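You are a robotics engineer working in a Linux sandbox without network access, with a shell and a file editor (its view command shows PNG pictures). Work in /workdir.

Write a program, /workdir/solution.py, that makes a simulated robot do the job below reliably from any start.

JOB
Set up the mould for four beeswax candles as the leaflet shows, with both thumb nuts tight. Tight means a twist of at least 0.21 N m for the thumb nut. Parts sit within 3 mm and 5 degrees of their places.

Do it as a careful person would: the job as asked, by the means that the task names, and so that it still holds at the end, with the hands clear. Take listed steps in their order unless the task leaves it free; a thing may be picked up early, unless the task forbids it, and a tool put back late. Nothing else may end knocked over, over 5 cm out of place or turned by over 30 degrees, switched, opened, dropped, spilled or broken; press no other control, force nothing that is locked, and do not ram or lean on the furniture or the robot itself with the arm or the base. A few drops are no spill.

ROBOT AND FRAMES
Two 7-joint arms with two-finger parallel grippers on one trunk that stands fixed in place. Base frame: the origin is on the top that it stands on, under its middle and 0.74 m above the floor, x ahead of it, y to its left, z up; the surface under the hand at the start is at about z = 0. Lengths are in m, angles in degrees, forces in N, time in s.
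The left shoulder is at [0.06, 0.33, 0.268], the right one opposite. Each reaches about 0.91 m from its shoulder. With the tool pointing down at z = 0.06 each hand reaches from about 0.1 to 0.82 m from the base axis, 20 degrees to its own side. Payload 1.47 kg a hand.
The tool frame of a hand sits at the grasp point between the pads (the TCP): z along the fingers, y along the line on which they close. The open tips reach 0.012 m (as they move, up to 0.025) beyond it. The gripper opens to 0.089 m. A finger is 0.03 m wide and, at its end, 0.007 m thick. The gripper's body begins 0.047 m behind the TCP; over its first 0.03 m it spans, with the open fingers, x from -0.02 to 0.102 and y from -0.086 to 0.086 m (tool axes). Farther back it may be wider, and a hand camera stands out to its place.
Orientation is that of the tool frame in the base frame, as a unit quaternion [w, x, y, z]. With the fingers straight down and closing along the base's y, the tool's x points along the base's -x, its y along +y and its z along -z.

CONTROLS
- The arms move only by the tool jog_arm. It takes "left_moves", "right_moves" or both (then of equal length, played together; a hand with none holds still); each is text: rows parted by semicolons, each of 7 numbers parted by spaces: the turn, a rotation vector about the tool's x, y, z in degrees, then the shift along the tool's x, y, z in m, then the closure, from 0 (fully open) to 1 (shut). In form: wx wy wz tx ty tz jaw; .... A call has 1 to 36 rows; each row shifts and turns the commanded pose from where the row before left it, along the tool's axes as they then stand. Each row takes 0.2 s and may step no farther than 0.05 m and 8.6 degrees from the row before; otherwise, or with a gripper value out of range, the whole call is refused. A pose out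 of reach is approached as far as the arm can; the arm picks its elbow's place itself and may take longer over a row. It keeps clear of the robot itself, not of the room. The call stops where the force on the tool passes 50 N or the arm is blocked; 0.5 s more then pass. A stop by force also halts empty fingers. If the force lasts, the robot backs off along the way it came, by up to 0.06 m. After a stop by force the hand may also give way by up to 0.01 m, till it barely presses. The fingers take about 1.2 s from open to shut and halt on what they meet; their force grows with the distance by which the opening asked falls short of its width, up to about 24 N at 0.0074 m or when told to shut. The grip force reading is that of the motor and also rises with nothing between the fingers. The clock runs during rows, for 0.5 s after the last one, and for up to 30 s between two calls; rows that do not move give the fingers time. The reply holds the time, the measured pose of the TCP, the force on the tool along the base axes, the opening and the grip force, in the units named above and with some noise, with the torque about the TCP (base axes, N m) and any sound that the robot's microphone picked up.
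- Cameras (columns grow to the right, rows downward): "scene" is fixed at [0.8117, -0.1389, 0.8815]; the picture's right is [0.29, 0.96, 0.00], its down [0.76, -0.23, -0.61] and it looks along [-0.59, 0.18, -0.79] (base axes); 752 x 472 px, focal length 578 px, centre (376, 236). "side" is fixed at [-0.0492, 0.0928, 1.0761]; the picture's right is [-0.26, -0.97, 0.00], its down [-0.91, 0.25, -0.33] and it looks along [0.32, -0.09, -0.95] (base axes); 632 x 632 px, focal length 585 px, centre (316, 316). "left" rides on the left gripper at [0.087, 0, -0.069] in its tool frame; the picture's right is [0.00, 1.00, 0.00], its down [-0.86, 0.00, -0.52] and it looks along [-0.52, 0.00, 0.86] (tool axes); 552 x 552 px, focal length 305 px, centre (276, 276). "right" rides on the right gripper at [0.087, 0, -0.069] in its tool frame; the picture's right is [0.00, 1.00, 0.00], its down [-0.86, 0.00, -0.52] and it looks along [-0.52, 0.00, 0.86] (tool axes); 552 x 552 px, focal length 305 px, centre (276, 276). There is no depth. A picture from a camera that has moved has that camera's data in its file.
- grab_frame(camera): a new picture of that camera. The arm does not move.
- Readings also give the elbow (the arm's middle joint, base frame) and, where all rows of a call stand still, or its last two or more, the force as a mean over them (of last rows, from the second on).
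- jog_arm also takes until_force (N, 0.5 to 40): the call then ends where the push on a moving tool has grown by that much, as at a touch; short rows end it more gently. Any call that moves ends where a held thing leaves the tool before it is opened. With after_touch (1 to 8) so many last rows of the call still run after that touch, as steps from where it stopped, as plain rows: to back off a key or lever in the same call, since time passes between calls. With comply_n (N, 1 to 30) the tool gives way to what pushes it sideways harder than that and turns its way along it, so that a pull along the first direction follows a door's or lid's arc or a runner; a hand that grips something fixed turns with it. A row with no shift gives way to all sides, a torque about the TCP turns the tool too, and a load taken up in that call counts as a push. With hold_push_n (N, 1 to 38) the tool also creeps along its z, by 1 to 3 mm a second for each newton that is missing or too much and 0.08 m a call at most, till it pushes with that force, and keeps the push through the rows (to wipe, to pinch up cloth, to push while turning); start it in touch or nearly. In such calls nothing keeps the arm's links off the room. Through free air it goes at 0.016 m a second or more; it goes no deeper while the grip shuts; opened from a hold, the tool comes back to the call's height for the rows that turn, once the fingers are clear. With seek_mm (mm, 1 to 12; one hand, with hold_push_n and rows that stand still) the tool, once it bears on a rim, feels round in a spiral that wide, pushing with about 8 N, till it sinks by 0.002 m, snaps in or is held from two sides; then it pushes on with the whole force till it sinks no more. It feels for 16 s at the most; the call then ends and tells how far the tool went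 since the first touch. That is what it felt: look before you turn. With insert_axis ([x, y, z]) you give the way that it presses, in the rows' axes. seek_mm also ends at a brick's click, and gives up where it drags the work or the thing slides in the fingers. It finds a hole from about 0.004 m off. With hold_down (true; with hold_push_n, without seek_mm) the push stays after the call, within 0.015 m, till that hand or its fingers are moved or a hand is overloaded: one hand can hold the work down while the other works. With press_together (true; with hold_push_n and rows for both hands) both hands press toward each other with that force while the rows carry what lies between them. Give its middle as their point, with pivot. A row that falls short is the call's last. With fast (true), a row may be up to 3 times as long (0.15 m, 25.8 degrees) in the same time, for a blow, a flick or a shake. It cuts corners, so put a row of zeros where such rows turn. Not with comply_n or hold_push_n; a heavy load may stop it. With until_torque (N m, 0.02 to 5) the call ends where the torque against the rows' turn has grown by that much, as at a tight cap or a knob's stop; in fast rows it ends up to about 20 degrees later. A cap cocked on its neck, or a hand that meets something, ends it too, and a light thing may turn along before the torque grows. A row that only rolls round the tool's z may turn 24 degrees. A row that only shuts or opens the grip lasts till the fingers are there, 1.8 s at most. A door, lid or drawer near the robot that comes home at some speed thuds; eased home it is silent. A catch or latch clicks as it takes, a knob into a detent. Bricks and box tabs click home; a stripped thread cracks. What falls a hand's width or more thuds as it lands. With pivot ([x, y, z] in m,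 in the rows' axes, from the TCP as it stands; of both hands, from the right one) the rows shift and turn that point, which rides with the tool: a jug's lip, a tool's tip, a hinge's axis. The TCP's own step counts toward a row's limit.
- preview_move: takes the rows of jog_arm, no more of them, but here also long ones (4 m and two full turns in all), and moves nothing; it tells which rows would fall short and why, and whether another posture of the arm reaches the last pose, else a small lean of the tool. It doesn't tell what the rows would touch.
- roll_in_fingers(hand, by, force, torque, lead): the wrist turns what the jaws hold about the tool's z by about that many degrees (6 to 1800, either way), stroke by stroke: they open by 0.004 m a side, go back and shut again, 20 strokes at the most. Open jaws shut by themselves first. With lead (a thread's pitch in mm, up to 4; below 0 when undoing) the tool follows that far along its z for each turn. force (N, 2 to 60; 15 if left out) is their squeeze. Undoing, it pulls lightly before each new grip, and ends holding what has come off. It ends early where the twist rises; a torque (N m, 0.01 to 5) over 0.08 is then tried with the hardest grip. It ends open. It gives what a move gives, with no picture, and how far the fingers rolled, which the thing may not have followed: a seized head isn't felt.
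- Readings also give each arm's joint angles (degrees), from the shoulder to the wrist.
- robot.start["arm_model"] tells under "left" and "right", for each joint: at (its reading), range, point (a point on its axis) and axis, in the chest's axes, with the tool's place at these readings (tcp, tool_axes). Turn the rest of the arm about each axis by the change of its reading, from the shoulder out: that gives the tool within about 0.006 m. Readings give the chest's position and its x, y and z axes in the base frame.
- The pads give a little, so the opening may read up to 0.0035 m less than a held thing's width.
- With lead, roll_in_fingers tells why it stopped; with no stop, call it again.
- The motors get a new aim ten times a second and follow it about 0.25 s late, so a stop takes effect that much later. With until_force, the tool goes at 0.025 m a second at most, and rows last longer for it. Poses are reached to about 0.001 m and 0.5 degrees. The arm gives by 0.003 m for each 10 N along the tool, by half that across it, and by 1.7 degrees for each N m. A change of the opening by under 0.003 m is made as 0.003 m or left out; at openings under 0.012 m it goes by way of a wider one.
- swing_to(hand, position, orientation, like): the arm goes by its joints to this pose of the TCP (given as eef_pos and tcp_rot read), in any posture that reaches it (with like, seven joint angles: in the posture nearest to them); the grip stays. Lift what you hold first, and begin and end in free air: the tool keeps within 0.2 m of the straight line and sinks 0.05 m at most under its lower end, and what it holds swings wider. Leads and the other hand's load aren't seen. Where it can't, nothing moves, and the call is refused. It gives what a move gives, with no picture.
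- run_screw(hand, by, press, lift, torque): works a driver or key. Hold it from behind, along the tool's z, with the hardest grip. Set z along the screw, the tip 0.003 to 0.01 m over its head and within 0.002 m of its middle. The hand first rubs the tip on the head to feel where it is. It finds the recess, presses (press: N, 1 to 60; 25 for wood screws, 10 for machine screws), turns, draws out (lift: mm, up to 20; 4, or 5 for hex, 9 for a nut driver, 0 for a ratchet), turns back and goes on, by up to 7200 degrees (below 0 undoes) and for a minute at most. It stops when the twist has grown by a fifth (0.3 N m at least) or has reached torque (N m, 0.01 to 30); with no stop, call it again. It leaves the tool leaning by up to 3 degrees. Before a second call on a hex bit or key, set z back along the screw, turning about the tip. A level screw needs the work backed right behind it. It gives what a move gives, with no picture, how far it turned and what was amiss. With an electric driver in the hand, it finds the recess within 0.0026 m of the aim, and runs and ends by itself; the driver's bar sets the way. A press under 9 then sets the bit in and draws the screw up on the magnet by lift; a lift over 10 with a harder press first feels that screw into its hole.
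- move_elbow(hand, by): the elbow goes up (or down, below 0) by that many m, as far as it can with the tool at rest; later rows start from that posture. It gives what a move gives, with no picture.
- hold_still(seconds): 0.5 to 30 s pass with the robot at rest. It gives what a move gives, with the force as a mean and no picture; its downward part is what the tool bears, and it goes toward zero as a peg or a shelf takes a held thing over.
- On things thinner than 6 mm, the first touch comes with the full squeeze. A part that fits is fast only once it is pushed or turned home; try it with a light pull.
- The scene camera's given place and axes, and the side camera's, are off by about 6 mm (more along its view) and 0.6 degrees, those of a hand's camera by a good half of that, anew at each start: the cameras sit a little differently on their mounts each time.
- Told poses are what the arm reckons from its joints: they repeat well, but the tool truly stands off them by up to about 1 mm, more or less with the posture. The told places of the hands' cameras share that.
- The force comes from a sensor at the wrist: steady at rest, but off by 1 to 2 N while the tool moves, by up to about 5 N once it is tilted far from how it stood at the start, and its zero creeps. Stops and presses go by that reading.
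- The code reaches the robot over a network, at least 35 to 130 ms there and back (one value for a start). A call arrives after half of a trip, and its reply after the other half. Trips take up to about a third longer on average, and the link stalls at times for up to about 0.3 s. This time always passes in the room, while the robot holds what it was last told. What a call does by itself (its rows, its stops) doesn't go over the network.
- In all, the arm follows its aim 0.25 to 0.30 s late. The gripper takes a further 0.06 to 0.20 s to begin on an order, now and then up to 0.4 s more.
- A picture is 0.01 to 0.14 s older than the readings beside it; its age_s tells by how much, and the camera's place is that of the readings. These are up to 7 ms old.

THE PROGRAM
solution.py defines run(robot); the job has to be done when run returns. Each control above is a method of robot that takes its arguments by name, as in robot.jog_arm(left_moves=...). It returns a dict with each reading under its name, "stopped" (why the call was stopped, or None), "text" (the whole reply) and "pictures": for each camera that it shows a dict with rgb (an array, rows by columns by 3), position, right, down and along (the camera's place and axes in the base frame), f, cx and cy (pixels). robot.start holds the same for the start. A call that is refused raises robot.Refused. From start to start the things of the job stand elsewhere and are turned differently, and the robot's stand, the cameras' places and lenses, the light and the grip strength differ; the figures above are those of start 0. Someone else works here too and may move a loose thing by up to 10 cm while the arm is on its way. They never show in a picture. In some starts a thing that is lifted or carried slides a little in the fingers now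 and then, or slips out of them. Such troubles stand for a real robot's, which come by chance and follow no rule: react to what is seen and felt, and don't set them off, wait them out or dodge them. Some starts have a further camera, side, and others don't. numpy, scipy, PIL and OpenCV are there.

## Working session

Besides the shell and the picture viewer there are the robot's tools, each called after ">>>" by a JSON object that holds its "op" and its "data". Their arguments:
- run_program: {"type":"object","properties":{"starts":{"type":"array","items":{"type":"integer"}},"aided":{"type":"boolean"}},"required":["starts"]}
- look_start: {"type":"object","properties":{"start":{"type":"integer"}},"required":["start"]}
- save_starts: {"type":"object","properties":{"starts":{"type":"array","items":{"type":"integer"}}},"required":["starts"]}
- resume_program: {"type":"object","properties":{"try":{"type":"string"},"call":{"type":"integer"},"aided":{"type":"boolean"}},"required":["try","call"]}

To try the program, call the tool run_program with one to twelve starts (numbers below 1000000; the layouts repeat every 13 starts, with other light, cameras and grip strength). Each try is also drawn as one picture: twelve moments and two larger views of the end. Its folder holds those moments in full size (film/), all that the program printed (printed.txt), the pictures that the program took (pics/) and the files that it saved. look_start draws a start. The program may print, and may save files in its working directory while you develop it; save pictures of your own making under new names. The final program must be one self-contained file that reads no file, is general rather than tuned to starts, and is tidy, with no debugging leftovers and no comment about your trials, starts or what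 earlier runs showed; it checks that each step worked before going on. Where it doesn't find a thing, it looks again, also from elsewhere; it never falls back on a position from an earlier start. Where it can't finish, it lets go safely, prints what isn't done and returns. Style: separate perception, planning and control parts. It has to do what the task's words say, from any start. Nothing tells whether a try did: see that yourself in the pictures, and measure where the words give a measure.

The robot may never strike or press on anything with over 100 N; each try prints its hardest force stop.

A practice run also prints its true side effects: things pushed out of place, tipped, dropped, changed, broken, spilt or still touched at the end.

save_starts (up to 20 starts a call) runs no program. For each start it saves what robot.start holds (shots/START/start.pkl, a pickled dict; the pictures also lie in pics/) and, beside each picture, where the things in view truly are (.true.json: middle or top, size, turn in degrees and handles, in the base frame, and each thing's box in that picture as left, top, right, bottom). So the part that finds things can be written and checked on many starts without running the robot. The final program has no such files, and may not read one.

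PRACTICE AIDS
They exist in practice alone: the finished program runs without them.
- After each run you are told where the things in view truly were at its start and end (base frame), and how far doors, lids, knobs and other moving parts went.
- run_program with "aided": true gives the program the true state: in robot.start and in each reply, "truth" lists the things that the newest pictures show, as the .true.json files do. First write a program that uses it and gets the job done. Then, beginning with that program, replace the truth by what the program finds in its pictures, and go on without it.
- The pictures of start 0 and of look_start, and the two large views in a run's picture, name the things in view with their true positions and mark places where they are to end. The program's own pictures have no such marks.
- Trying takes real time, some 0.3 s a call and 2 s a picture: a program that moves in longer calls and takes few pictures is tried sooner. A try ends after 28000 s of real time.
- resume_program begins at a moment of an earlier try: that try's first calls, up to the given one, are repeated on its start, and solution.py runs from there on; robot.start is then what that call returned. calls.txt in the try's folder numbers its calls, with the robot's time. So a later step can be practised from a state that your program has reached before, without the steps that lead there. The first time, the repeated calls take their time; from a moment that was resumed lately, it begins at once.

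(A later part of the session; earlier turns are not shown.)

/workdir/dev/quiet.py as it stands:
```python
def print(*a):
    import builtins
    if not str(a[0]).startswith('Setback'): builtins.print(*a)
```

>>> {"op": "run_program", "data": {"starts": [118,119,120,121,122,123,124,125,126,127]}}

```text
start 118: the program ran to its end; ended at 848 s after 668 calls; force stops 0; side effects: none; picture: runs/068_start118/film.png
truly, at the start (base frame, m): mould foot middle [0.228, 0.031, 0.063], turned -93.0 degrees; mould tube middle [0.21, -0.184, 0.048], turned -95.0 degrees; wick pin middle [0.361, -0.172, 0.065], turned -95.0 degrees; mould tube middle [0.202, -0.284, 0.048], turned -95.0 degrees; wick pin middle [0.357, -0.222, 0.065], turned -95.0 degrees; mould tube middle [0.289, -0.191, 0.048], turned -95.0 degrees; wick pin middle [0.352, -0.271, 0.065], turned -95.0 degrees; mould tube middle [0.281, -0.29, 0.048], turned -95.0 degrees; wick pin middle [0.349, -0.321, 0.065], turned -95.0 degrees; pouring pan middle [0.338, 0.341, 0.025], turned -83.0 degrees; wick bar middle [0.267, 0.331, 0.021], turned -83.0 degrees; thumb nut middle [0.201, 0.373, 0.015], turned -83.0 degrees; thumb nut middle [0.214, 0.274, 0.015], turned -83.0 degrees; mould leaflet middle [0.579, 0.012, 0.133], turned -82.0 degrees; mould pan board middle [0.279, 0.333, 0.008], turned -83.0 degrees; mould tube board middle [0.27, -0.239, 0.027], turned -95.0 degrees
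truly, at the end (base frame, m): mould foot middle [0.228, 0.031, 0.063], turned -93.0 degrees; mould tube middle [0.227, 0.008, 0.056], turned 132.0 degrees; wick pin middle [0.223, -0.04, 0.085], turned -105.0 degrees; mould tube middle [0.224, -0.04, 0.056], turned 154.0 degrees; wick pin middle [0.226, 0.008, 0.085], turned -109.0 degrees; mould tube middle [0.231, 0.103, 0.056], turned 141.0 degrees; wick pin middle [0.229, 0.056, 0.085], turned -103.0 degrees; mould tube middle [0.229, 0.056, 0.056], turned 162.0 degrees; wick pin middle [0.23, 0.103, 0.085], turned -103.0 degrees; pouring pan middle [0.228, 0.032, 0.104], turned -93.0 degrees; wick bar middle [0.227, 0.031, 0.119], turned -93.0 degrees; thumb nut middle [0.221, -0.083, 0.107], turned -150.0 degrees; thumb nut middle [0.234, 0.145, 0.107], turned -82.0 degrees; yellow t-shirt middle [0.287, -0.485, 0.033], its own corners (two of the hem, then the upper outer ends) [[0.29, -0.551, 0.002], [0.292, -0.495, 0.001], [0.385, -0.457, 0.001], [0.209, -0.543, 0.006]], the middle of its top edge [0.293, -0.403, 0.002], 20% lying open; mould pan board middle [0.279, 0.333, 0.008], turned -83.0 degrees; mould tube board middle [0.271, -0.24, 0.027], turned -94.0 degrees
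The mould is set up.

start 119: the program ran to its end; ended at 944 s after 720 calls; force stops 1, the hardest at 50 N; side effects: none; picture: runs/068_start119/film.png
truly, at the start (base frame, m): mould foot middle [0.224, 0.02, 0.063], turned -93.0 degrees; mould tube middle [0.208, -0.18, 0.048], turned -90.0 degrees; wick pin middle [0.358, -0.156, 0.065], turned -90.0 degrees; mould tube middle [0.208, -0.28, 0.048], turned -90.0 degrees; wick pin middle [0.358, -0.206, 0.065], turned -90.0 degrees; mould tube middle [0.288, -0.18, 0.048], turned -90.0 degrees; wick pin middle [0.357, -0.255, 0.065], turned -90.0 degrees; mould tube middle [0.288, -0.28, 0.048], turned -90.0 degrees; wick pin middle [0.357, -0.306, 0.065], turned -90.0 degrees; pouring pan middle [0.349, 0.337, 0.025], turned -85.0 degrees; wick bar middle [0.277, 0.33, 0.021], turned -85.0 degrees; thumb nut middle [0.213, 0.375, 0.015], turned -85.0 degrees; thumb nut middle [0.222, 0.275, 0.015], turned -85.0 degrees; mould leaflet middle [0.568, 0.127, 0.133], turned -80.0 degrees; mould pan board middle [0.289, 0.332, 0.008], turned -85.0 degrees; mould tube board middle [0.273, -0.23, 0.027], turned -90.0 degrees
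truly, at the end (base frame, m): mould foot middle [0.224, 0.02, 0.063], turned -93.0 degrees; mould tube middle [0.224, -0.004, 0.056], turned 131.0 degrees; wick pin middle [0.221, -0.053, 0.085], turned -93.0 degrees; mould tube middle [0.221, -0.052, 0.056], turned 158.0 degrees; wick pin middle [0.224, -0.006, 0.085], turned -93.0 degrees; mould tube middle [0.227, 0.092, 0.056], turned 145.0 degrees; wick pin middle [0.227, 0.042, 0.085], turned -93.0 degrees; mould tube middle [0.226, 0.044, 0.056], turned 163.0 degrees; wick pin middle [0.229, 0.091, 0.085], turned -91.0 degrees; pouring pan middle [0.225, 0.019, 0.104], turned -93.0 degrees; wick bar middle [0.225, 0.019, 0.119], turned -93.0 degrees; thumb nut middle [0.219, -0.094, 0.107], turned -139.0 degrees; thumb nut middle [0.23, 0.134, 0.107], turned -66.0 degrees; yellow t-shirt middle [0.287, -0.485, 0.033], its own corners (two of the hem, then the upper outer ends) [[0.29, -0.551, 0.002], [0.292, -0.495, 0.001], [0.385, -0.457, 0.001], [0.209, -0.543, 0.006]], the middle of its top edge [0.293, -0.403, 0.002], 20% lying open; mould pan board middle [0.289, 0.332, 0.008], turned -85.0 degrees; mould tube board middle [0.273, -0.23, 0.027], turned -90.0 degrees
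Setback: the thumb nut is no longer where it was.
Setback: the left arm was stopped: stopped in row 1 (left hand): the force on the tool passed its limit at 50 N (the readings are from after the stop); the commanded pose is now the measured one.
The mould is set up.

start 120: the program ran to its end; ended at 837 s after 647 calls; force stops 0; side effects: none; picture: runs/068_start120/film.png
truly, at the start (base frame, m): mould foot middle [0.215, 0.025, 0.063], turned -100.0 degrees; mould tube middle [0.22, -0.18, 0.048], turned -91.0 degrees; wick pin middle [0.37, -0.157, 0.065], turned -91.0 degrees; mould tube middle [0.219, -0.28, 0.048], turned -91.0 degrees; wick pin middle [0.37, -0.207, 0.065], turned -91.0 degrees; mould tube middle [0.3, -0.181, 0.048], turned -91.0 degrees; wick pin middle [0.369, -0.257, 0.065], turned -91.0 degrees; mould tube middle [0.299, -0.281, 0.048], turned -91.0 degrees; wick pin middle [0.369, -0.307, 0.065], turned -91.0 degrees; pouring pan middle [0.336, 0.32, 0.025], turned -92.0 degrees; wick bar middle [0.264, 0.322, 0.021], turned -92.0 degrees; thumb nut middle [0.206, 0.374, 0.015], turned -92.0 degrees; thumb nut middle [0.203, 0.274, 0.015], turned -92.0 degrees; mould tube board middle [0.285, -0.231, 0.027], turned -91.0 degrees; mould leaflet middle [0.566, 0.06, 0.133], turned -87.0 degrees; mould pan board middle [0.276, 0.322, 0.008], turned -92.0 degrees
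truly, at the end (base frame, m): mould foot middle [0.214, 0.026, 0.063], turned -99.0 degrees; mould tube middle [0.209, 0.003, 0.056], turned 127.0 degrees; wick pin middle [0.201, -0.045, 0.085], turned -100.0 degrees; mould tube middle [0.202, -0.045, 0.056], turned 155.0 degrees; wick pin middle [0.208, 0.002, 0.085], turned -101.0 degrees; mould tube middle [0.224, 0.098, 0.056], turned 139.0 degrees; wick pin middle [0.216, 0.05, 0.085], turned -100.0 degrees; mould tube middle [0.217, 0.05, 0.056], turned 157.0 degrees; wick pin middle [0.224, 0.098, 0.085], turned -99.0 degrees; pouring pan middle [0.213, 0.026, 0.104], turned -99.0 degrees; wick bar middle [0.213, 0.026, 0.119], turned -99.0 degrees; thumb nut middle [0.195, -0.087, 0.107], turned -160.0 degrees; thumb nut middle [0.232, 0.138, 0.107], turned -88.0 degrees; yellow t-shirt middle [0.287, -0.485, 0.033], its own corners (two of the hem, then the upper outer ends) [[0.29, -0.551, 0.002], [0.292, -0.495, 0.001], [0.385, -0.457, 0.001], [0.209, -0.543, 0.006]], the middle of its top edge [0.293, -0.403, 0.002], 20% lying open; mould pan board middle [0.276, 0.322, 0.008], turned -92.0 degrees; mould tube board middle [0.285, -0.231, 0.027], turned -90.0 degrees
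The mould is set up.

start 121: the program ran to its end; ended at 856 s after 665 calls; force stops 0; side effects: none; picture: runs/068_start121/film.png
truly, at the start (base frame, m): mould foot middle [0.202, 0.024, 0.063], turned -90.0 degrees; mould tube middle [0.207, -0.189, 0.048], turned -86.0 degrees; wick pin middle [0.354, -0.153, 0.065], turned -86.0 degrees; mould tube middle [0.214, -0.288, 0.048], turned -86.0 degrees; wick pin middle [0.358, -0.203, 0.065], turned -86.0 degrees; mould tube middle [0.286, -0.183, 0.048], turned -86.0 degrees; wick pin middle [0.361, -0.252, 0.065], turned -86.0 degrees; mould tube middle [0.294, -0.282, 0.048], turned -86.0 degrees; wick pin middle [0.365, -0.303, 0.065], turned -86.0 degrees; pouring pan middle [0.333, 0.32, 0.025], turned -90.0 degrees; wick bar middle [0.261, 0.32, 0.021], turned -90.0 degrees; thumb nut middle [0.201, 0.37, 0.015], turned -90.0 degrees; thumb nut middle [0.201, 0.27, 0.015], turned -90.0 degrees; mould leaflet middle [0.582, 0.123, 0.133], turned -84.0 degrees; mould tube board middle [0.275, -0.234, 0.027], turned -86.0 degrees; mould pan board middle [0.273, 0.32, 0.008], turned -90.0 degrees
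truly, at the end (base frame, m): mould foot middle [0.202, 0.024, 0.063], turned -90.0 degrees; mould tube middle [0.203, 0.0, 0.056], turned 138.0 degrees; wick pin middle [0.203, -0.048, 0.085], turned -70.0 degrees; mould tube middle [0.202, -0.048, 0.056], turned 167.0 degrees; wick pin middle [0.203, -0.001, 0.085], turned 44.0 degrees; mould tube middle [0.203, 0.097, 0.056], turned 151.0 degrees; wick pin middle [0.204, 0.047, 0.085], turned -66.0 degrees; mould tube middle [0.203, 0.048, 0.056], turned 172.0 degrees; wick pin middle [0.202, 0.095, 0.085], turned -76.0 degrees; pouring pan middle [0.202, 0.024, 0.104], turned -90.0 degrees; wick bar middle [0.203, 0.023, 0.119], turned -90.0 degrees; thumb nut middle [0.202, -0.09, 0.107], turned -150.0 degrees; thumb nut middle [0.203, 0.138, 0.107], turned -79.0 degrees; yellow t-shirt middle [0.287, -0.485, 0.033], its own corners (two of the hem, then the upper outer ends) [[0.29, -0.551, 0.002], [0.292, -0.495, 0.001], [0.385, -0.457, 0.001], [0.209, -0.543, 0.006]], the middle of its top edge [0.293, -0.403, 0.002], 20% lying open; mould pan board middle [0.273, 0.32, 0.008], turned -90.0 degrees; mould tube board middle [0.274, -0.234, 0.027], turned -86.0 degrees
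The mould is set up.

start 122: the program ran to its end; ended at 885 s after 689 calls; force stops 0; side effects: none; picture: runs/068_start122/film.png
truly, at the start (base frame, m): mould foot middle [0.204, 0.029, 0.063], turned -91.0 degrees; mould tube middle [0.208, -0.18, 0.048], turned -90.0 degrees; wick pin middle [0.358, -0.156, 0.065], turned -90.0 degrees; mould tube middle [0.208, -0.28, 0.048], turned -90.0 degrees; wick pin middle [0.358, -0.206, 0.065], turned -90.0 degrees; mould tube middle [0.288, -0.18, 0.048], turned -90.0 degrees; wick pin middle [0.357, -0.255, 0.065], turned -90.0 degrees; mould tube middle [0.288, -0.28, 0.048], turned -90.0 degrees; wick pin middle [0.357, -0.306, 0.065], turned -90.0 degrees; pouring pan middle [0.328, 0.326, 0.025], turned -91.0 degrees; wick bar middle [0.256, 0.327, 0.021], turned -91.0 degrees; thumb nut middle [0.197, 0.377, 0.015], turned -91.0 degrees; thumb nut middle [0.196, 0.277, 0.015], turned -91.0 degrees; mould leaflet middle [0.589, 0.036, 0.133], turned -92.0 degrees; mould tube board middle [0.273, -0.23, 0.027], turned -90.0 degrees; mould pan board middle [0.268, 0.326, 0.008], turned -91.0 degrees
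truly, at the end (base frame, m): mould foot middle [0.204, 0.029, 0.063], turned -91.0 degrees; mould tube middle [0.203, 0.006, 0.056], turned 133.0 degrees; wick pin middle [0.202, -0.043, 0.085], turned -92.0 degrees; mould tube middle [0.203, -0.042, 0.056], turned 160.0 degrees; wick pin middle [0.204, 0.005, 0.085], turned -92.0 degrees; mould tube middle [0.206, 0.102, 0.056], turned 145.0 degrees; wick pin middle [0.204, 0.053, 0.085], turned -91.0 degrees; mould tube middle [0.205, 0.054, 0.056], turned 164.0 degrees; wick pin middle [0.206, 0.101, 0.085], turned -91.0 degrees; pouring pan middle [0.204, 0.03, 0.104], turned -92.0 degrees; wick bar middle [0.204, 0.029, 0.119], turned -91.0 degrees; thumb nut middle [0.201, -0.085, 0.107], turned -156.0 degrees; thumb nut middle [0.207, 0.143, 0.107], turned -77.0 degrees; yellow t-shirt middle [0.287, -0.485, 0.033], its own corners (two of the hem, then the upper outer ends) [[0.29, -0.551, 0.002], [0.292, -0.495, 0.001], [0.385, -0.457, 0.001], [0.209, -0.543, 0.006]], the middle of its top edge [0.293, -0.403, 0.002], 20% lying open; mould pan board middle [0.268, 0.326, 0.008], turned -91.0 degrees; mould tube board middle [0.272, -0.23, 0.027], turned -90.0 degrees
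The mould is set up.

start 123: the program ran to its end; ended at 1219 s after 787 calls; force stops 0; side effects: none; picture: runs/068_start123/film.png
truly, at the start (base frame, m): mould foot middle [0.208, 0.029, 0.063], turned -98.0 degrees; mould tube middle [0.218, -0.183, 0.048], turned -93.0 degrees; wick pin middle [0.369, -0.167, 0.065], turned -93.0 degrees; mould tube middle [0.212, -0.282, 0.048], turned -93.0 degrees; wick pin middle [0.366, -0.217, 0.065], turned -93.0 degrees; mould tube middle [0.298, -0.187, 0.048], turned -93.0 degrees; wick pin middle [0.363, -0.266, 0.065], turned -93.0 degrees; mould tube middle [0.292, -0.287, 0.048], turned -93.0 degrees; wick pin middle [0.36, -0.317, 0.065], turned -93.0 degrees; pouring pan middle [0.333, 0.32, 0.025], turned -90.0 degrees; wick bar middle [0.261, 0.32, 0.021], turned -90.0 degrees; thumb nut middle [0.201, 0.37, 0.015], turned -90.0 degrees; thumb nut middle [0.201, 0.27, 0.015], turned -90.0 degrees; mould tube board middle [0.28, -0.236, 0.027], turned -93.0 degrees; mould leaflet middle [0.558, 0.004, 0.133], turned -99.0 degrees; mould pan board middle [0.273, 0.32, 0.008], turned -90.0 degrees
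truly, at the end (base frame, m): mould foot middle [0.208, 0.029, 0.063], turned -98.0 degrees; mould tube middle [0.205, 0.005, 0.056], turned 127.0 degrees; wick pin middle [0.2, -0.041, 0.085], turned -104.0 degrees; mould tube middle [0.199, -0.042, 0.056], turned 153.0 degrees; wick pin middle [0.206, 0.006, 0.085], turned -106.0 degrees; mould tube middle [0.218, 0.101, 0.056], turned 118.0 degrees; wick pin middle [0.212, 0.054, 0.085], turned -104.0 degrees; mould tube middle [0.211, 0.052, 0.056], turned 49.0 degrees; wick pin middle [0.218, 0.1, 0.085], turned -142.0 degrees; pouring pan middle [0.208, 0.029, 0.104], turned -98.0 degrees; wick bar middle [0.208, 0.03, 0.119], turned -97.0 degrees; thumb nut middle [0.193, -0.084, 0.107], turned -169.0 degrees; thumb nut middle [0.223, 0.142, 0.107], turned -90.0 degrees; yellow t-shirt middle [0.287, -0.485, 0.033], its own corners (two of the hem, then the upper outer ends) [[0.29, -0.551, 0.002], [0.292, -0.495, 0.001], [0.385, -0.457, 0.001], [0.209, -0.543, 0.006]], the middle of its top edge [0.293, -0.403, 0.002], 20% lying open; mould pan board middle [0.273, 0.32, 0.008], turned -90.0 degrees; mould tube board middle [0.279, -0.236, 0.027], turned -93.0 degrees
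Setback: the tube slipped out of the fingers.
Setback: the thumb nut slipped out of the fingers.
Setback: the thumb nut slipped out of the fingers.
Setback: the wick pin slipped out of the fingers.
The mould is set up.

start 124: the program ran to its end; ended at 1313 s after 856 calls; force stops 0; side effects: none; picture: runs/068_start124/film.png
truly, at the start (base frame, m): mould foot middle [0.217, 0.025, 0.063], turned -87.0 degrees; mould tube middle [0.208, -0.18, 0.048], turned -90.0 degrees; wick pin middle [0.358, -0.156, 0.065], turned -90.0 degrees; mould tube middle [0.208, -0.28, 0.048], turned -90.0 degrees; wick pin middle [0.358, -0.206, 0.065], turned -90.0 degrees; mould tube middle [0.288, -0.18, 0.048], turned -90.0 degrees; wick pin middle [0.357, -0.255, 0.065], turned -90.0 degrees; mould tube middle [0.288, -0.28, 0.048], turned -90.0 degrees; wick pin middle [0.357, -0.306, 0.065], turned -90.0 degrees; pouring pan middle [0.336, 0.333, 0.025], turned -86.0 degrees; wick bar middle [0.264, 0.329, 0.021], turned -86.0 degrees; thumb nut middle [0.201, 0.375, 0.015], turned -86.0 degrees; thumb nut middle [0.207, 0.275, 0.015], turned -86.0 degrees; mould pan board middle [0.276, 0.33, 0.008], turned -86.0 degrees; mould leaflet middle [0.577, -0.032, 0.133], turned -83.0 degrees; mould tube board middle [0.273, -0.23, 0.027], turned -90.0 degrees
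truly, at the end (base frame, m): mould foot middle [0.216, 0.026, 0.063], turned -87.0 degrees; mould tube middle [0.216, 0.002, 0.056], turned 137.0 degrees; wick pin middle [0.22, -0.048, 0.085], turned -88.0 degrees; mould tube middle [0.219, -0.045, 0.056], turned 152.0 degrees; wick pin middle [0.217, 0.001, 0.085], turned -87.0 degrees; mould tube middle [0.211, 0.098, 0.056], turned 149.0 degrees; wick pin middle [0.213, 0.049, 0.085], turned -87.0 degrees; mould tube middle [0.214, 0.05, 0.056], turned 168.0 degrees; wick pin middle [0.211, 0.096, 0.085], turned -86.0 degrees; pouring pan middle [0.215, 0.026, 0.104], turned -87.0 degrees; wick bar middle [0.215, 0.025, 0.119], turned -87.0 degrees; thumb nut middle [0.221, -0.088, 0.107], turned 122.0 degrees; thumb nut middle [0.21, 0.14, 0.107], turned -69.0 degrees; yellow t-shirt middle [0.287, -0.485, 0.033], its own corners (two of the hem, then the upper outer ends) [[0.29, -0.551, 0.002], [0.292, -0.495, 0.001], [0.385, -0.457, 0.001], [0.209, -0.543, 0.006]], the middle of its top edge [0.293, -0.403, 0.002], 20% lying open; mould pan board middle [0.276, 0.33, 0.008], turned -86.0 degrees; mould tube board middle [0.273, -0.23, 0.027], turned -90.0 degrees
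Setback: the tube slipped out of the fingers.
Setback: the thumb nut slipped out of the fingers.
Setback: the left arm fell short of a pose.
The mould is set up.

start 125: the program ran to its end; ended at 1001 s after 717 calls; force stops 0; side effects: none; picture: runs/068_start125/film.png
truly, at the start (base frame, m): mould foot middle [0.217, 0.024, 0.063], turned -89.0 degrees; mould tube middle [0.208, -0.18, 0.048], turned -90.0 degrees; wick pin middle [0.358, -0.156, 0.065], turned -90.0 degrees; mould tube middle [0.208, -0.28, 0.048], turned -90.0 degrees; wick pin middle [0.358, -0.206, 0.065], turned -90.0 degrees; mould tube middle [0.288, -0.18, 0.048], turned -90.0 degrees; wick pin middle [0.357, -0.255, 0.065], turned -90.0 degrees; mould tube middle [0.288, -0.28, 0.048], turned -90.0 degrees; wick pin middle [0.357, -0.306, 0.065], turned -90.0 degrees; pouring pan middle [0.34, 0.318, 0.025], turned -89.0 degrees; wick bar middle [0.268, 0.317, 0.021], turned -89.0 degrees; thumb nut middle [0.208, 0.367, 0.015], turned -89.0 degrees; thumb nut middle [0.209, 0.267, 0.015], turned -89.0 degrees; mould leaflet middle [0.582, -0.058, 0.133], turned -82.0 degrees; mould tube board middle [0.273, -0.23, 0.027], turned -90.0 degrees; mould pan board middle [0.28, 0.318, 0.008], turned -89.0 degrees
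truly, at the end (base frame, m): mould foot middle [0.217, 0.025, 0.063], turned -89.0 degrees; mould tube middle [0.218, 0.001, 0.056], turned 120.0 degrees; wick pin middle [0.218, -0.046, 0.085], turned -104.0 degrees; mould tube middle [0.219, -0.047, 0.056], turned 163.0 degrees; wick pin middle [0.217, 0.001, 0.085], turned -76.0 degrees; mould tube middle [0.216, 0.097, 0.056], turned 147.0 degrees; wick pin middle [0.216, 0.05, 0.085], turned -90.0 degrees; mould tube middle [0.217, 0.049, 0.056], turned 166.0 degrees; wick pin middle [0.215, 0.098, 0.085], turned -73.0 degrees; pouring pan middle [0.217, 0.025, 0.104], turned -89.0 degrees; wick bar middle [0.217, 0.025, 0.119], turned -89.0 degrees; thumb nut middle [0.219, -0.089, 0.107], turned -152.0 degrees; thumb nut middle [0.216, 0.139, 0.107], turned -81.0 degrees; yellow t-shirt middle [0.287, -0.485, 0.033], its own corners (two of the hem, then the upper outer ends) [[0.29, -0.551, 0.002], [0.292, -0.495, 0.001], [0.385, -0.457, 0.001], [0.209, -0.543, 0.006]], the middle of its top edge [0.293, -0.403, 0.002], 20% lying open; mould pan board middle [0.28, 0.318, 0.008], turned -89.0 degrees; mould tube board middle [0.273, -0.23, 0.027], turned -90.0 degrees
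Setback: the tube slipped out of the fingers.
The mould is set up.

start 126: the program ran to its end; ended at 870 s after 692 calls; force stops 0; side effects: none; picture: runs/068_start126/film.png
truly, at the start (base frame, m): mould foot middle [0.23, 0.023, 0.063], turned -81.0 degrees; mould tube middle [0.208, -0.18, 0.048], turned -90.0 degrees; wick pin middle [0.358, -0.156, 0.065], turned -90.0 degrees; mould tube middle [0.208, -0.28, 0.048], turned -90.0 degrees; wick pin middle [0.358, -0.206, 0.065], turned -90.0 degrees; mould tube middle [0.288, -0.18, 0.048], turned -90.0 degrees; wick pin middle [0.357, -0.255, 0.065], turned -90.0 degrees; mould tube middle [0.288, -0.28, 0.048], turned -90.0 degrees; wick pin middle [0.357, -0.306, 0.065], turned -90.0 degrees; pouring pan middle [0.339, 0.333, 0.025], turned -84.0 degrees; wick bar middle [0.267, 0.325, 0.021], turned -84.0 degrees; thumb nut middle [0.202, 0.369, 0.015], turned -84.0 degrees; thumb nut middle [0.212, 0.27, 0.015], turned -84.0 degrees; mould pan board middle [0.279, 0.327, 0.008], turned -84.0 degrees; mould leaflet middle [0.59, 0.029, 0.133], turned -87.0 degrees; mould tube board middle [0.273, -0.23, 0.027], turned -90.0 degrees
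truly, at the end (base frame, m): mould foot middle [0.23, 0.023, 0.063], turned -81.0 degrees; mould tube middle [0.235, 0.0, 0.056], turned 144.0 degrees; wick pin middle [0.243, -0.048, 0.085], turned -82.0 degrees; mould tube middle [0.243, -0.047, 0.056], turned 171.0 degrees; wick pin middle [0.235, -0.001, 0.085], turned -81.0 degrees; mould tube middle [0.218, 0.095, 0.056], turned 157.0 degrees; wick pin middle [0.227, 0.046, 0.085], turned -96.0 degrees; mould tube middle [0.227, 0.048, 0.056], turned 177.0 degrees; wick pin middle [0.218, 0.093, 0.085], turned -80.0 degrees; pouring pan middle [0.231, 0.023, 0.104], turned -80.0 degrees; wick bar middle [0.231, 0.023, 0.119], turned -80.0 degrees; thumb nut middle [0.249, -0.089, 0.107], turned -130.0 degrees; thumb nut middle [0.212, 0.136, 0.107], turned -63.0 degrees; yellow t-shirt middle [0.287, -0.485, 0.033], its own corners (two of the hem, then the upper outer ends) [[0.29, -0.551, 0.002], [0.292, -0.495, 0.001], [0.385, -0.457, 0.001], [0.209, -0.543, 0.006]], the middle of its top edge [0.293, -0.403, 0.002], 20% lying open; mould pan board middle [0.279, 0.327, 0.008], turned -84.0 degrees; mould tube board middle [0.272, -0.23, 0.027], turned -90.0 degrees
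The mould is set up.

start 127: the program ran to its end; ended at 921 s after 718 calls; force stops 0; side effects: none; picture: runs/068_start127/film.png
truly, at the start (base frame, m): mould foot middle [0.229, 0.02, 0.063], turned -92.0 degrees; mould tube middle [0.208, -0.18, 0.048], turned -90.0 degrees; wick pin middle [0.358, -0.156, 0.065], turned -90.0 degrees; mould tube middle [0.208, -0.28, 0.048], turned -90.0 degrees; wick pin middle [0.358, -0.206, 0.065], turned -90.0 degrees; mould tube middle [0.288, -0.18, 0.048], turned -90.0 degrees; wick pin middle [0.357, -0.255, 0.065], turned -90.0 degrees; mould tube middle [0.288, -0.28, 0.048], turned -90.0 degrees; wick pin middle [0.357, -0.306, 0.065], turned -90.0 degrees; pouring pan middle [0.342, 0.337, 0.025], turned -86.0 degrees; wick bar middle [0.27, 0.332, 0.021], turned -86.0 degrees; thumb nut middle [0.206, 0.377, 0.015], turned -86.0 degrees; thumb nut middle [0.214, 0.277, 0.015], turned -86.0 degrees; mould tube board middle [0.273, -0.23, 0.027], turned -90.0 degrees; mould leaflet middle [0.601, 0.128, 0.133], turned -89.0 degrees; mould pan board middle [0.282, 0.333, 0.008], turned -86.0 degrees
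truly, at the end (base frame, m): mould foot middle [0.229, 0.02, 0.063], turned -92.0 degrees; mould tube middle [0.229, -0.004, 0.056], turned 134.0 degrees; wick pin middle [0.227, -0.053, 0.085], turned -93.0 degrees; mould tube middle [0.228, -0.052, 0.056], turned 160.0 degrees; wick pin middle [0.229, -0.005, 0.085], turned -92.0 degrees; mould tube middle [0.231, 0.092, 0.056], turned 139.0 degrees; wick pin middle [0.23, 0.043, 0.085], turned -92.0 degrees; mould tube middle [0.23, 0.045, 0.056], turned 165.0 degrees; wick pin middle [0.232, 0.092, 0.085], turned -92.0 degrees; pouring pan middle [0.23, 0.019, 0.104], turned -92.0 degrees; wick bar middle [0.23, 0.02, 0.119], turned -92.0 degrees; thumb nut middle [0.226, -0.094, 0.107], turned -167.0 degrees; thumb nut middle [0.233, 0.134, 0.107], turned -74.0 degrees; yellow t-shirt middle [0.287, -0.485, 0.033], its own corners (two of the hem, then the upper outer ends) [[0.29, -0.551, 0.002], [0.292, -0.495, 0.001], [0.385, -0.457, 0.001], [0.209, -0.543, 0.006]], the middle of its top edge [0.293, -0.403, 0.002], 20% lying open; mould pan board middle [0.282, 0.333, 0.008], turned -86.0 degrees; mould tube board middle [0.273, -0.231, 0.027], turned -90.0 degrees
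Setback: the pan did not lie flat on the tubes.
The mould is set up.
```

```bash
cd /workdir; grep -vE "^[0-9]+ [0-9.]+ s (jog_arm|swing_to|grab_frame)$" runs/068_start119/calls.txt | cut -c1-160 | awk '!/asked/' | head -12; grep grab runs/068_start119/calls.txt | awk '$2>250{printf "%s@%s ",$1,$2}'; echo; ls runs/068_start119/pics | grep png | sed -n 42,90p | tr '\n' ' '; ls runs/068_start119/film
```

```text
170@251.1 174@257.3 178@267.0 181@269.7 186@276.6 189@279.2 197@292.8 201@298.1 204@300.9 208@307.9 211@310.4 219@326.3 222@329.6 224@332.2 432@615.5 434@618.2 604@794.0 607@796.8 611@803.3 614@806.4 619@811.1 626@818.6 631@826.6 634@829.3 638@834.1 641@837.2 648@848.3 652@852.7 655@855.5 659@861.0 662@863.7 669@874.7 673@879.6 676@882.4 680@888.5 683@891.1 690@902.1 694@907.7 697@910.5 701@916.8 704@919.4 712@931.4 715@935.9 717@938.5 
166_left.png 170_left.png 173_left.png 181_left.png 188_left.png 192_left.png 194_left.png 197_left.png 199_left.png 204_left.png 209_left.png 212_left.png 217_left.png 221_left.png 230_left.png 234_left.png 237_left.png 241_left.png 245_left.png 254_left.png 257_left.png 259_left.png 478_left.png 481_left.png 655_left.png 658_left.png 663_left.png 666_left.png 671_left.png 678_left.png 683_right.png 686_right.png 690_right.png 693_right.png 701_right.png 705_right.png 708_right.png 712_right.png 715_right.png 722_right.png 726_right.png 729_right.png 733_right.png 736_right.png 744_right.png 748_right.png 751_right.png 755_right.png 758_right.png 00_0s.png
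01_38s.png
02_92s.png
03_117s.png
04_164s.png
05_231s.png
06_326s.png
07_449s.png
08_618s.png
09_723s.png
10_847s.png
11_944s.png
```

View /workdir/runs/068_start119/film.png

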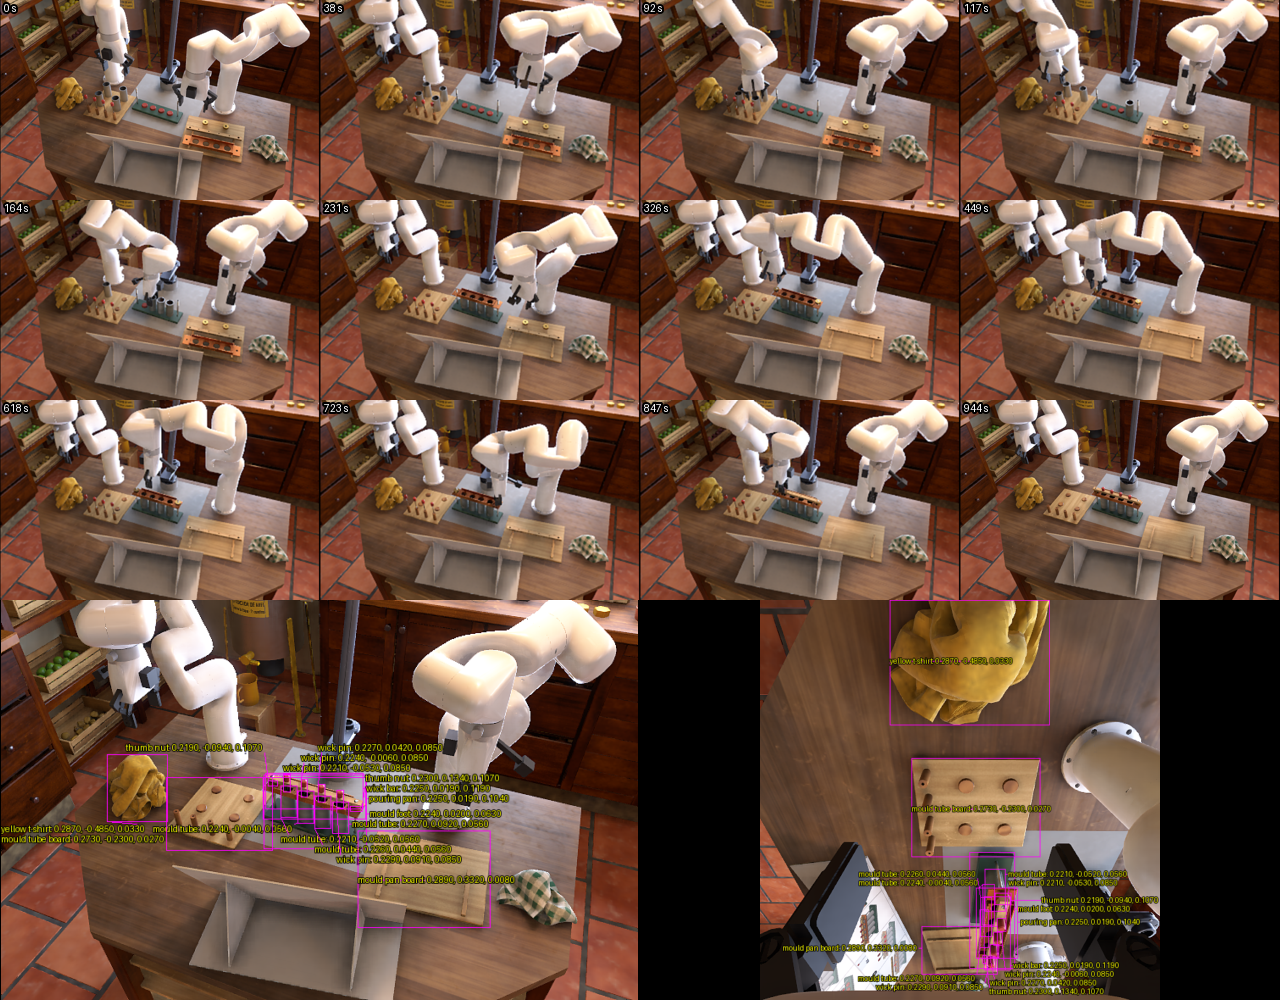

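```bash
cd /workdir && awk '$1>=396 && $1<=433{printf "%s@%s(%.1f)%s ",$1,$2,$2-p,substr($4,1,1)} {p=$2}' runs/068_start119/calls.txt; cat > solution.py <<'E'
def run(robot):
    s=robot.start
    print({k:v for k,v in s.items() if k.startswith('left') or k in('t','stopped')})
E
```

```text
396@566.0(2.0)j 397@567.4(1.4)j 398@568.2(0.8)j 399@570.2(2.0)j 400@571.1(0.9)j 401@572.3(1.2)j 402@574.3(2.0)j 403@575.7(1.4)j 404@576.5(0.8)j 405@578.6(2.1)j 406@579.4(0.8)j 407@580.6(1.2)j 408@582.6(2.0)j 409@584.0(1.4)j 410@584.9(0.9)j 411@586.9(2.0)j 412@587.7(0.8)j 413@588.9(1.2)j 414@590.9(2.0)j 415@592.3(1.4)j 416@593.1(0.8)j 417@595.1(2.0)j 418@595.9(0.8)j 419@597.4(1.5)j 420@599.4(2.0)j 421@600.8(1.4)j 422@601.6(0.8)j 423@603.6(2.0)j 424@604.4(0.8)j 425@605.2(0.8)j 426@606.4(1.2)j 427@608.1(1.7)j 428@608.7(0.6)j 429@609.7(1.0)j 430@611.3(1.6)j 431@615.5(4.2)s 432@615.5(0.0)g 433@618.1(2.6)s 
```

>>> {"op": "resume_program", "data": {"try": "068_start119", "call": 427}}

```text
start 119: the program ran to its end; ended at 616 s after 0 calls; force stops 0; side effects: cm pan is still touched; picture: runs/069_start119/film.png
truly, at the start (base frame, m): mould foot middle [0.224, 0.02, 0.063], turned -93.0 degrees; mould tube middle [0.208, -0.18, 0.048], turned -90.0 degrees; wick pin middle [0.358, -0.156, 0.065], turned -90.0 degrees; mould tube middle [0.208, -0.28, 0.048], turned -90.0 degrees; wick pin middle [0.358, -0.206, 0.065], turned -90.0 degrees; mould tube middle [0.288, -0.18, 0.048], turned -90.0 degrees; wick pin middle [0.357, -0.255, 0.065], turned -90.0 degrees; mould tube middle [0.288, -0.28, 0.048], turned -90.0 degrees; wick pin middle [0.357, -0.306, 0.065], turned -90.0 degrees; pouring pan middle [0.349, 0.337, 0.025], turned -85.0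 degrees; wick bar middle [0.277, 0.33, 0.021], turned -85.0 degrees; thumb nut middle [0.213, 0.375, 0.015], turned -85.0 degrees; thumb nut middle [0.222, 0.275, 0.015], turned -85.0 degrees; mould leaflet middle [0.568, 0.127, 0.133], turned -80.0 degrees; mould pan board middle [0.289, 0.332, 0.008], turned -85.0 degrees; mould tube board middle [0.273, -0.23, 0.027], turned -90.0 degrees
truly, at the end (base frame, m): mould foot middle [0.224, 0.02, 0.063], turned -93.0 degrees; mould tube middle [0.224, -0.004, 0.056], turned 131.0 degrees; wick pin middle [0.358, -0.156, 0.065], turned -90.0 degrees; mould tube middle [0.221, -0.053, 0.056], turned 158.0 degrees; wick pin middle [0.358, -0.206, 0.065], turned -90.0 degrees; mould tube middle [0.229, 0.092, 0.056], turned 143.0 degrees; wick pin middle [0.357, -0.255, 0.065], turned -90.0 degrees; mould tube middle [0.226, 0.044, 0.056], turned 163.0 degrees; wick pin middle [0.357, -0.306, 0.065], turned -90.0 degrees; pouring pan middle [0.225, 0.021, 0.105], turned -93.0 degrees; wick bar middle [0.277, 0.33, 0.021], turned -85.0 degrees; thumb nut middle [0.219, -0.094, 0.108], turned -125.0 degrees; thumb nut middle [0.23, 0.134, 0.107], turned 69.0 degrees; mould pan board middle [0.289, 0.332, 0.008], turned -85.0 degrees; yellow t-shirt middle [0.287, -0.485, 0.033], its own corners (two of the hem, then the upper outer ends) [[0.29, -0.551, 0.002], [0.292, -0.495, 0.001], [0.385, -0.457, 0.001], [0.209, -0.543, 0.006]], the middle of its top edge [0.293, -0.403, 0.002], 20% lying open; mould tube board middle [0.273, -0.23, 0.027], turned -90.0 degrees
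{'stopped': "stopped in row 5 (left hand): the force on the tool changed by as much as was asked; the commanded pose now lies on the row's line, as far along as the tool got", 't': 615.9, 'left_eef_pos': [0.231, 0.1356, 0.1327], 'left_tcp_rot': [-0.001, 0.026, 1.0, 0.001], 'left_contact_force': [-0.1, 0.1, 0.4], 'left_ft_torque': [-0.01, -0.04, -0.01], 'left_grip_width': 0.034, 'left_grip_force': 0.0, 'left_joint angles': [-45.4, 19.3, 106.2, 139.1, 155.4, -49.4, 75.4], 'left_elbow': [0.1542, 0.353, 0.549], "left joints allow a turn about the tool's z of": [300.0, -120.0]}
```

>>> {"op": "resume_program", "data": {"try": "068_start119", "call": 428}}

```text
start 119: the program ran to its end; ended at 617 s after 0 calls; force stops 0; side effects: none; picture: runs/070_start119/film.png
truly, at the start (base frame, m): mould foot middle [0.224, 0.02, 0.063], turned -93.0 degrees; mould tube middle [0.208, -0.18, 0.048], turned -90.0 degrees; wick pin middle [0.358, -0.156, 0.065], turned -90.0 degrees; mould tube middle [0.208, -0.28, 0.048], turned -90.0 degrees; wick pin middle [0.358, -0.206, 0.065], turned -90.0 degrees; mould tube middle [0.288, -0.18, 0.048], turned -90.0 degrees; wick pin middle [0.357, -0.255, 0.065], turned -90.0 degrees; mould tube middle [0.288, -0.28, 0.048], turned -90.0 degrees; wick pin middle [0.357, -0.306, 0.065], turned -90.0 degrees; pouring pan middle [0.349, 0.337, 0.025], turned -85.0 degrees; wick bar middle [0.277, 0.33, 0.021], turned -85.0 degrees; thumb nut middle [0.213, 0.375, 0.015], turned -85.0 degrees; thumb nut middle [0.222, 0.275, 0.015], turned -85.0 degrees; mould leaflet middle [0.568, 0.127, 0.133], turned -80.0 degrees; mould pan board middle [0.289, 0.332, 0.008], turned -85.0 degrees; mould tube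 board middle [0.273, -0.23, 0.027], turned -90.0 degrees
truly, at the end (base frame, m): mould foot middle [0.224, 0.02, 0.063], turned -93.0 degrees; mould tube middle [0.224, -0.004, 0.056], turned 131.0 degrees; wick pin middle [0.358, -0.156, 0.065], turned -90.0 degrees; mould tube middle [0.221, -0.053, 0.056], turned 158.0 degrees; wick pin middle [0.358, -0.206, 0.065], turned -90.0 degrees; mould tube middle [0.229, 0.092, 0.056], turned 143.0 degrees; wick pin middle [0.357, -0.255, 0.065], turned -90.0 degrees; mould tube middle [0.226, 0.044, 0.056], turned 163.0 degrees; wick pin middle [0.357, -0.306, 0.065], turned -90.0 degrees; pouring pan middle [0.225, 0.021, 0.105], turned -93.0 degrees; wick bar middle [0.277, 0.33, 0.021], turned -85.0 degrees; thumb nut middle [0.219, -0.094, 0.108], turned -125.0 degrees; thumb nut middle [0.23, 0.134, 0.107], turned 69.0 degrees; mould pan board middle [0.289, 0.332, 0.008], turned -85.0 degrees; yellow t-shirt middle [0.287, -0.485, 0.033], its own corners (two of the hem, then the upper outer ends) [[0.29, -0.551, 0.002], [0.292, -0.495, 0.001], [0.385, -0.457, 0.001], [0.209, -0.543, 0.006]], the middle of its top edge [0.293, -0.403, 0.002], 20% lying open; mould tube board middle [0.273, -0.23, 0.027], turned -90.0 degrees
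{'stopped': None, 't': 616.9, 'left_eef_pos': [0.2307, 0.1359, 0.1455], 'left_tcp_rot': [-0.001, 0.026, 1.0, 0.001], 'left_contact_force': [-0.1, -0.1, -0.4], 'left_ft_torque': [0.01, -0.03, -0.02], 'left_grip_width': 0.034, 'left_grip_force': 0.0, 'left_joint angles': [-48.2, 20.7, 110.0, 138.3, 155.1, -52.0, 76.0], 'left_elbow': [0.1542, 0.362, 0.549], "left joints allow a turn about the tool's z of": [300.0, -120.0]}
```

```bash
cd /workdir && cp final_v9.py solution.py && grep -H "passed its limit" runs/*/trace.txt runs/*/printed.txt 2>/dev/null | grep -v SETBACK | sed -E 's/runs\///; s/stopped in (row [0-9]+)[^:]*: the force on the tool passed its limit/\1/; s/\(the readings.*//' | cut -c1-170; ls -d runs/* | wc -l; grep -B3 -A2 "passed its limit" runs/057_start80/trace.txt | cut -c1-160
```

```text
052_start69/trace.txt:t923 p105 STOP left <201.4 140.6 140.6|0.4 180.0 0.2> row 5 at 50 N 
057_start80/trace.txt:t253 p44 STOP left <232.2 133.0 133.8|-179.7 3.6 6.8> row 3 at 50 N 
015_start0/printed.txt:roll t238.9 l p[222.9 137.7 136.7] tilt[ 0.3 -0.7] F[ 0.1 -0.3  0.2] T[ 0.02  0.   -0.01] w42.0 g0.3 J[ -22   76  112  149  115  -88 -151] the forc
015_start0/printed.txt:stopped: the force on the tool passed its limit at 50 N 
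068_start119/printed.txt:Setback: the left arm was stopped: row 1 at 50 N 
187
t242 p44 mould <-0.6 0.7 0.0|0.0 0.0 -0.1> 0.89
t243 p44 lined up <-0.1 0.3 22.0|-0.0 -0.2 -0.3>
t245 p44 entry True <-0.1 0.1 0.6|-0.0 -0.2 -0.3>
t253 p44 STOP left <232.2 133.0 133.8|-179.7 3.6 6.8> stopped in row 3 (left hand): the force on the tool passed its limit at 50 N (the readings are from after 
t254 p44 down True 0.1 [3.5 1.2 1.4]
t256 p45 seated thumb nut <-0.2 2.5 0.4|0.0 0.0 -0.7> 0.85 0.83
```

```bash
cd /workdir && python3 - <<'E'
import numpy as np
# foot x y yaw | tubes | pins | pan x y yaw | bar x y yaw | nuts   (mm, from the run's true end states)
D='''118 228 31 -93|227 8 224 -40 231 103 229 56|223 -40 226 8 229 56 230 103|228 32 -93|227 31 -93|221 -83 234 145
119 224 20 -93|224 -4 221 -52 227 92 226 44|221 -53 224 -6 227 42 229 91|225 19 -93|225 19 -93|219 -94 230 134
120 214 26 -99|209 3 202 -45 224 98 217 50|201 -45 208 2 216 50 224 98|213 26 -99|213 26 -99|195 -87 232 138
121 202 24 -90|203 0 202 -48 203 97 203 48|203 -48 203 -1 204 47 202 95|202 24 -90|203 23 -90|202 -90 203 138
122 204 29 -91|203 6 203 -42 206 102 205 54|202 -43 204 5 204 53 206 101|204 30 -92|204 29 -91|201 -85 207 143
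123 208 29 -98|205 5 199 -42 218 101 211 52|200 -41 206 6 212 54 218 100|208 29 -98|208 30 -97|193 -84 223 142
124 216 26 -87|216 2 219 -45 211 98 214 50|220 -48 217 1 213 49 211 96|215 26 -87|215 25 -87|221 -88 210 140
125 217 25 -89|218 1 219 -47 216 97 217 49|218 -46 217 1 216 50 215 98|217 25 -89|217 25 -89|219 -89 216 139
126 230 23 -81|235 0 243 -47 218 95 227 48|243 -48 235 -1 227 46 218 93|231 23 -80|231 23 -80|249 -89 212 136
127 229 20 -92|229 -4 228 -52 231 92 230 45|227 -53 229 -5 230 43 232 92|230 19 -92|230 20 -92|226 -94 233 134'''
for l in D.split('\n'):
    f,t,p,pan,bar,n=[np.array(s.split(),float) for s in l.split('|')]
    nuts=n.reshape(2,2); c=f[1:3]; u=nuts[0]-nuts[1]; u/=np.linalg.norm(u)
    off=lambda P,xs:max(min(np.linalg.norm(q-c-x*u) for x in xs) for q in P.reshape(-1,2))
    C=(-72,-24,24,72)
    print(int(f[0]),'tube %.1f pin %.1f pan %.1f bar %.1f nut %.1f mm; yaw off %d deg'%(off(t,C),off(p,C),off(pan[:2],[0]),off(bar[:2],[0]),off(n,(-114,114)),max(abs(pan[2]-f[3]),abs(bar[2]-f[3]))))
E
cmp solution.py runs/068_start118/solution.py && echo "same file as tested"; python3 -c "import solution; print(solution.run)"; wc -l solution.py
```

```text
118 tube 1.1 pin 2.1 pan 1.0 bar 1.0 nut 0.5 mm; yaw off 0 deg
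119 tube 1.2 pin 2.7 pan 1.4 bar 1.4 nut 0.5 mm; yaw off 0 deg
120 tube 1.9 pin 2.1 pan 1.0 bar 1.0 nut 0.7 mm; yaw off 0 deg
121 tube 1.2 pin 2.1 pan 0.0 bar 1.4 nut 0.5 mm; yaw off 0 deg
122 tube 1.3 pin 0.6 pan 1.0 bar 0.0 nut 0.0 mm; yaw off 1 deg
123 tube 0.8 pin 2.0 pan 0.0 bar 1.0 nut 0.0 mm; yaw off 1 deg
124 tube 1.5 pin 2.5 pan 1.0 bar 1.4 nut 0.5 mm; yaw off 0 deg
125 tube 1.1 pin 1.5 pan 0.0 bar 0.0 nut 0.5 mm; yaw off 0 deg
126 tube 1.7 pin 1.3 pan 1.0 bar 1.0 nut 0.7 mm; yaw off 1 deg
127 tube 1.2 pin 1.3 pan 1.4 bar 1.0 nut 0.5 mm; yaw off 0 deg
same file as tested
<function run at 0x7ff6f432b2e0>
1938 solution.py
```

View /workdir/runs/068_start123/film.png

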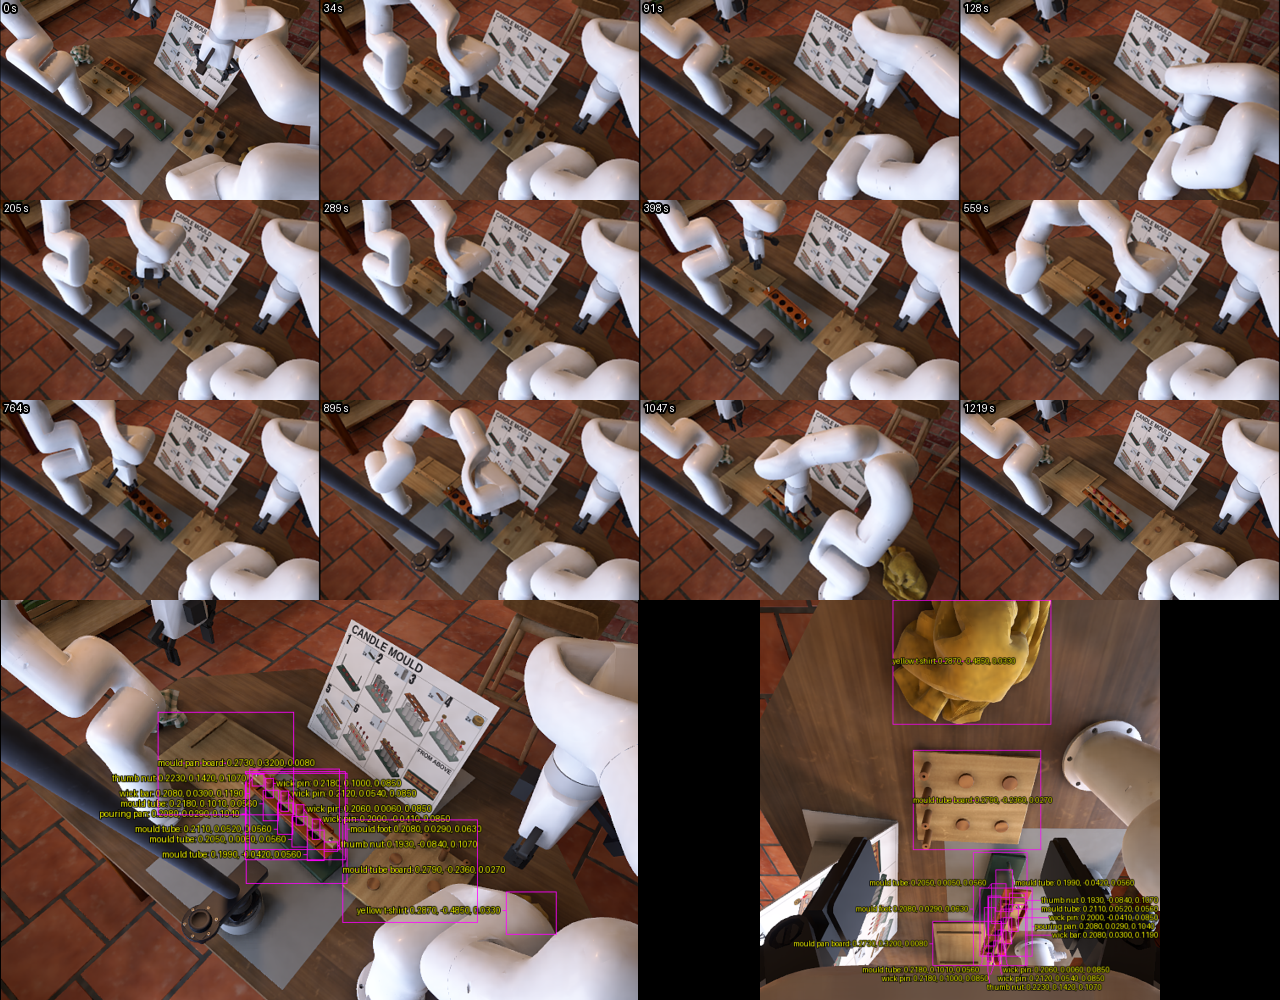

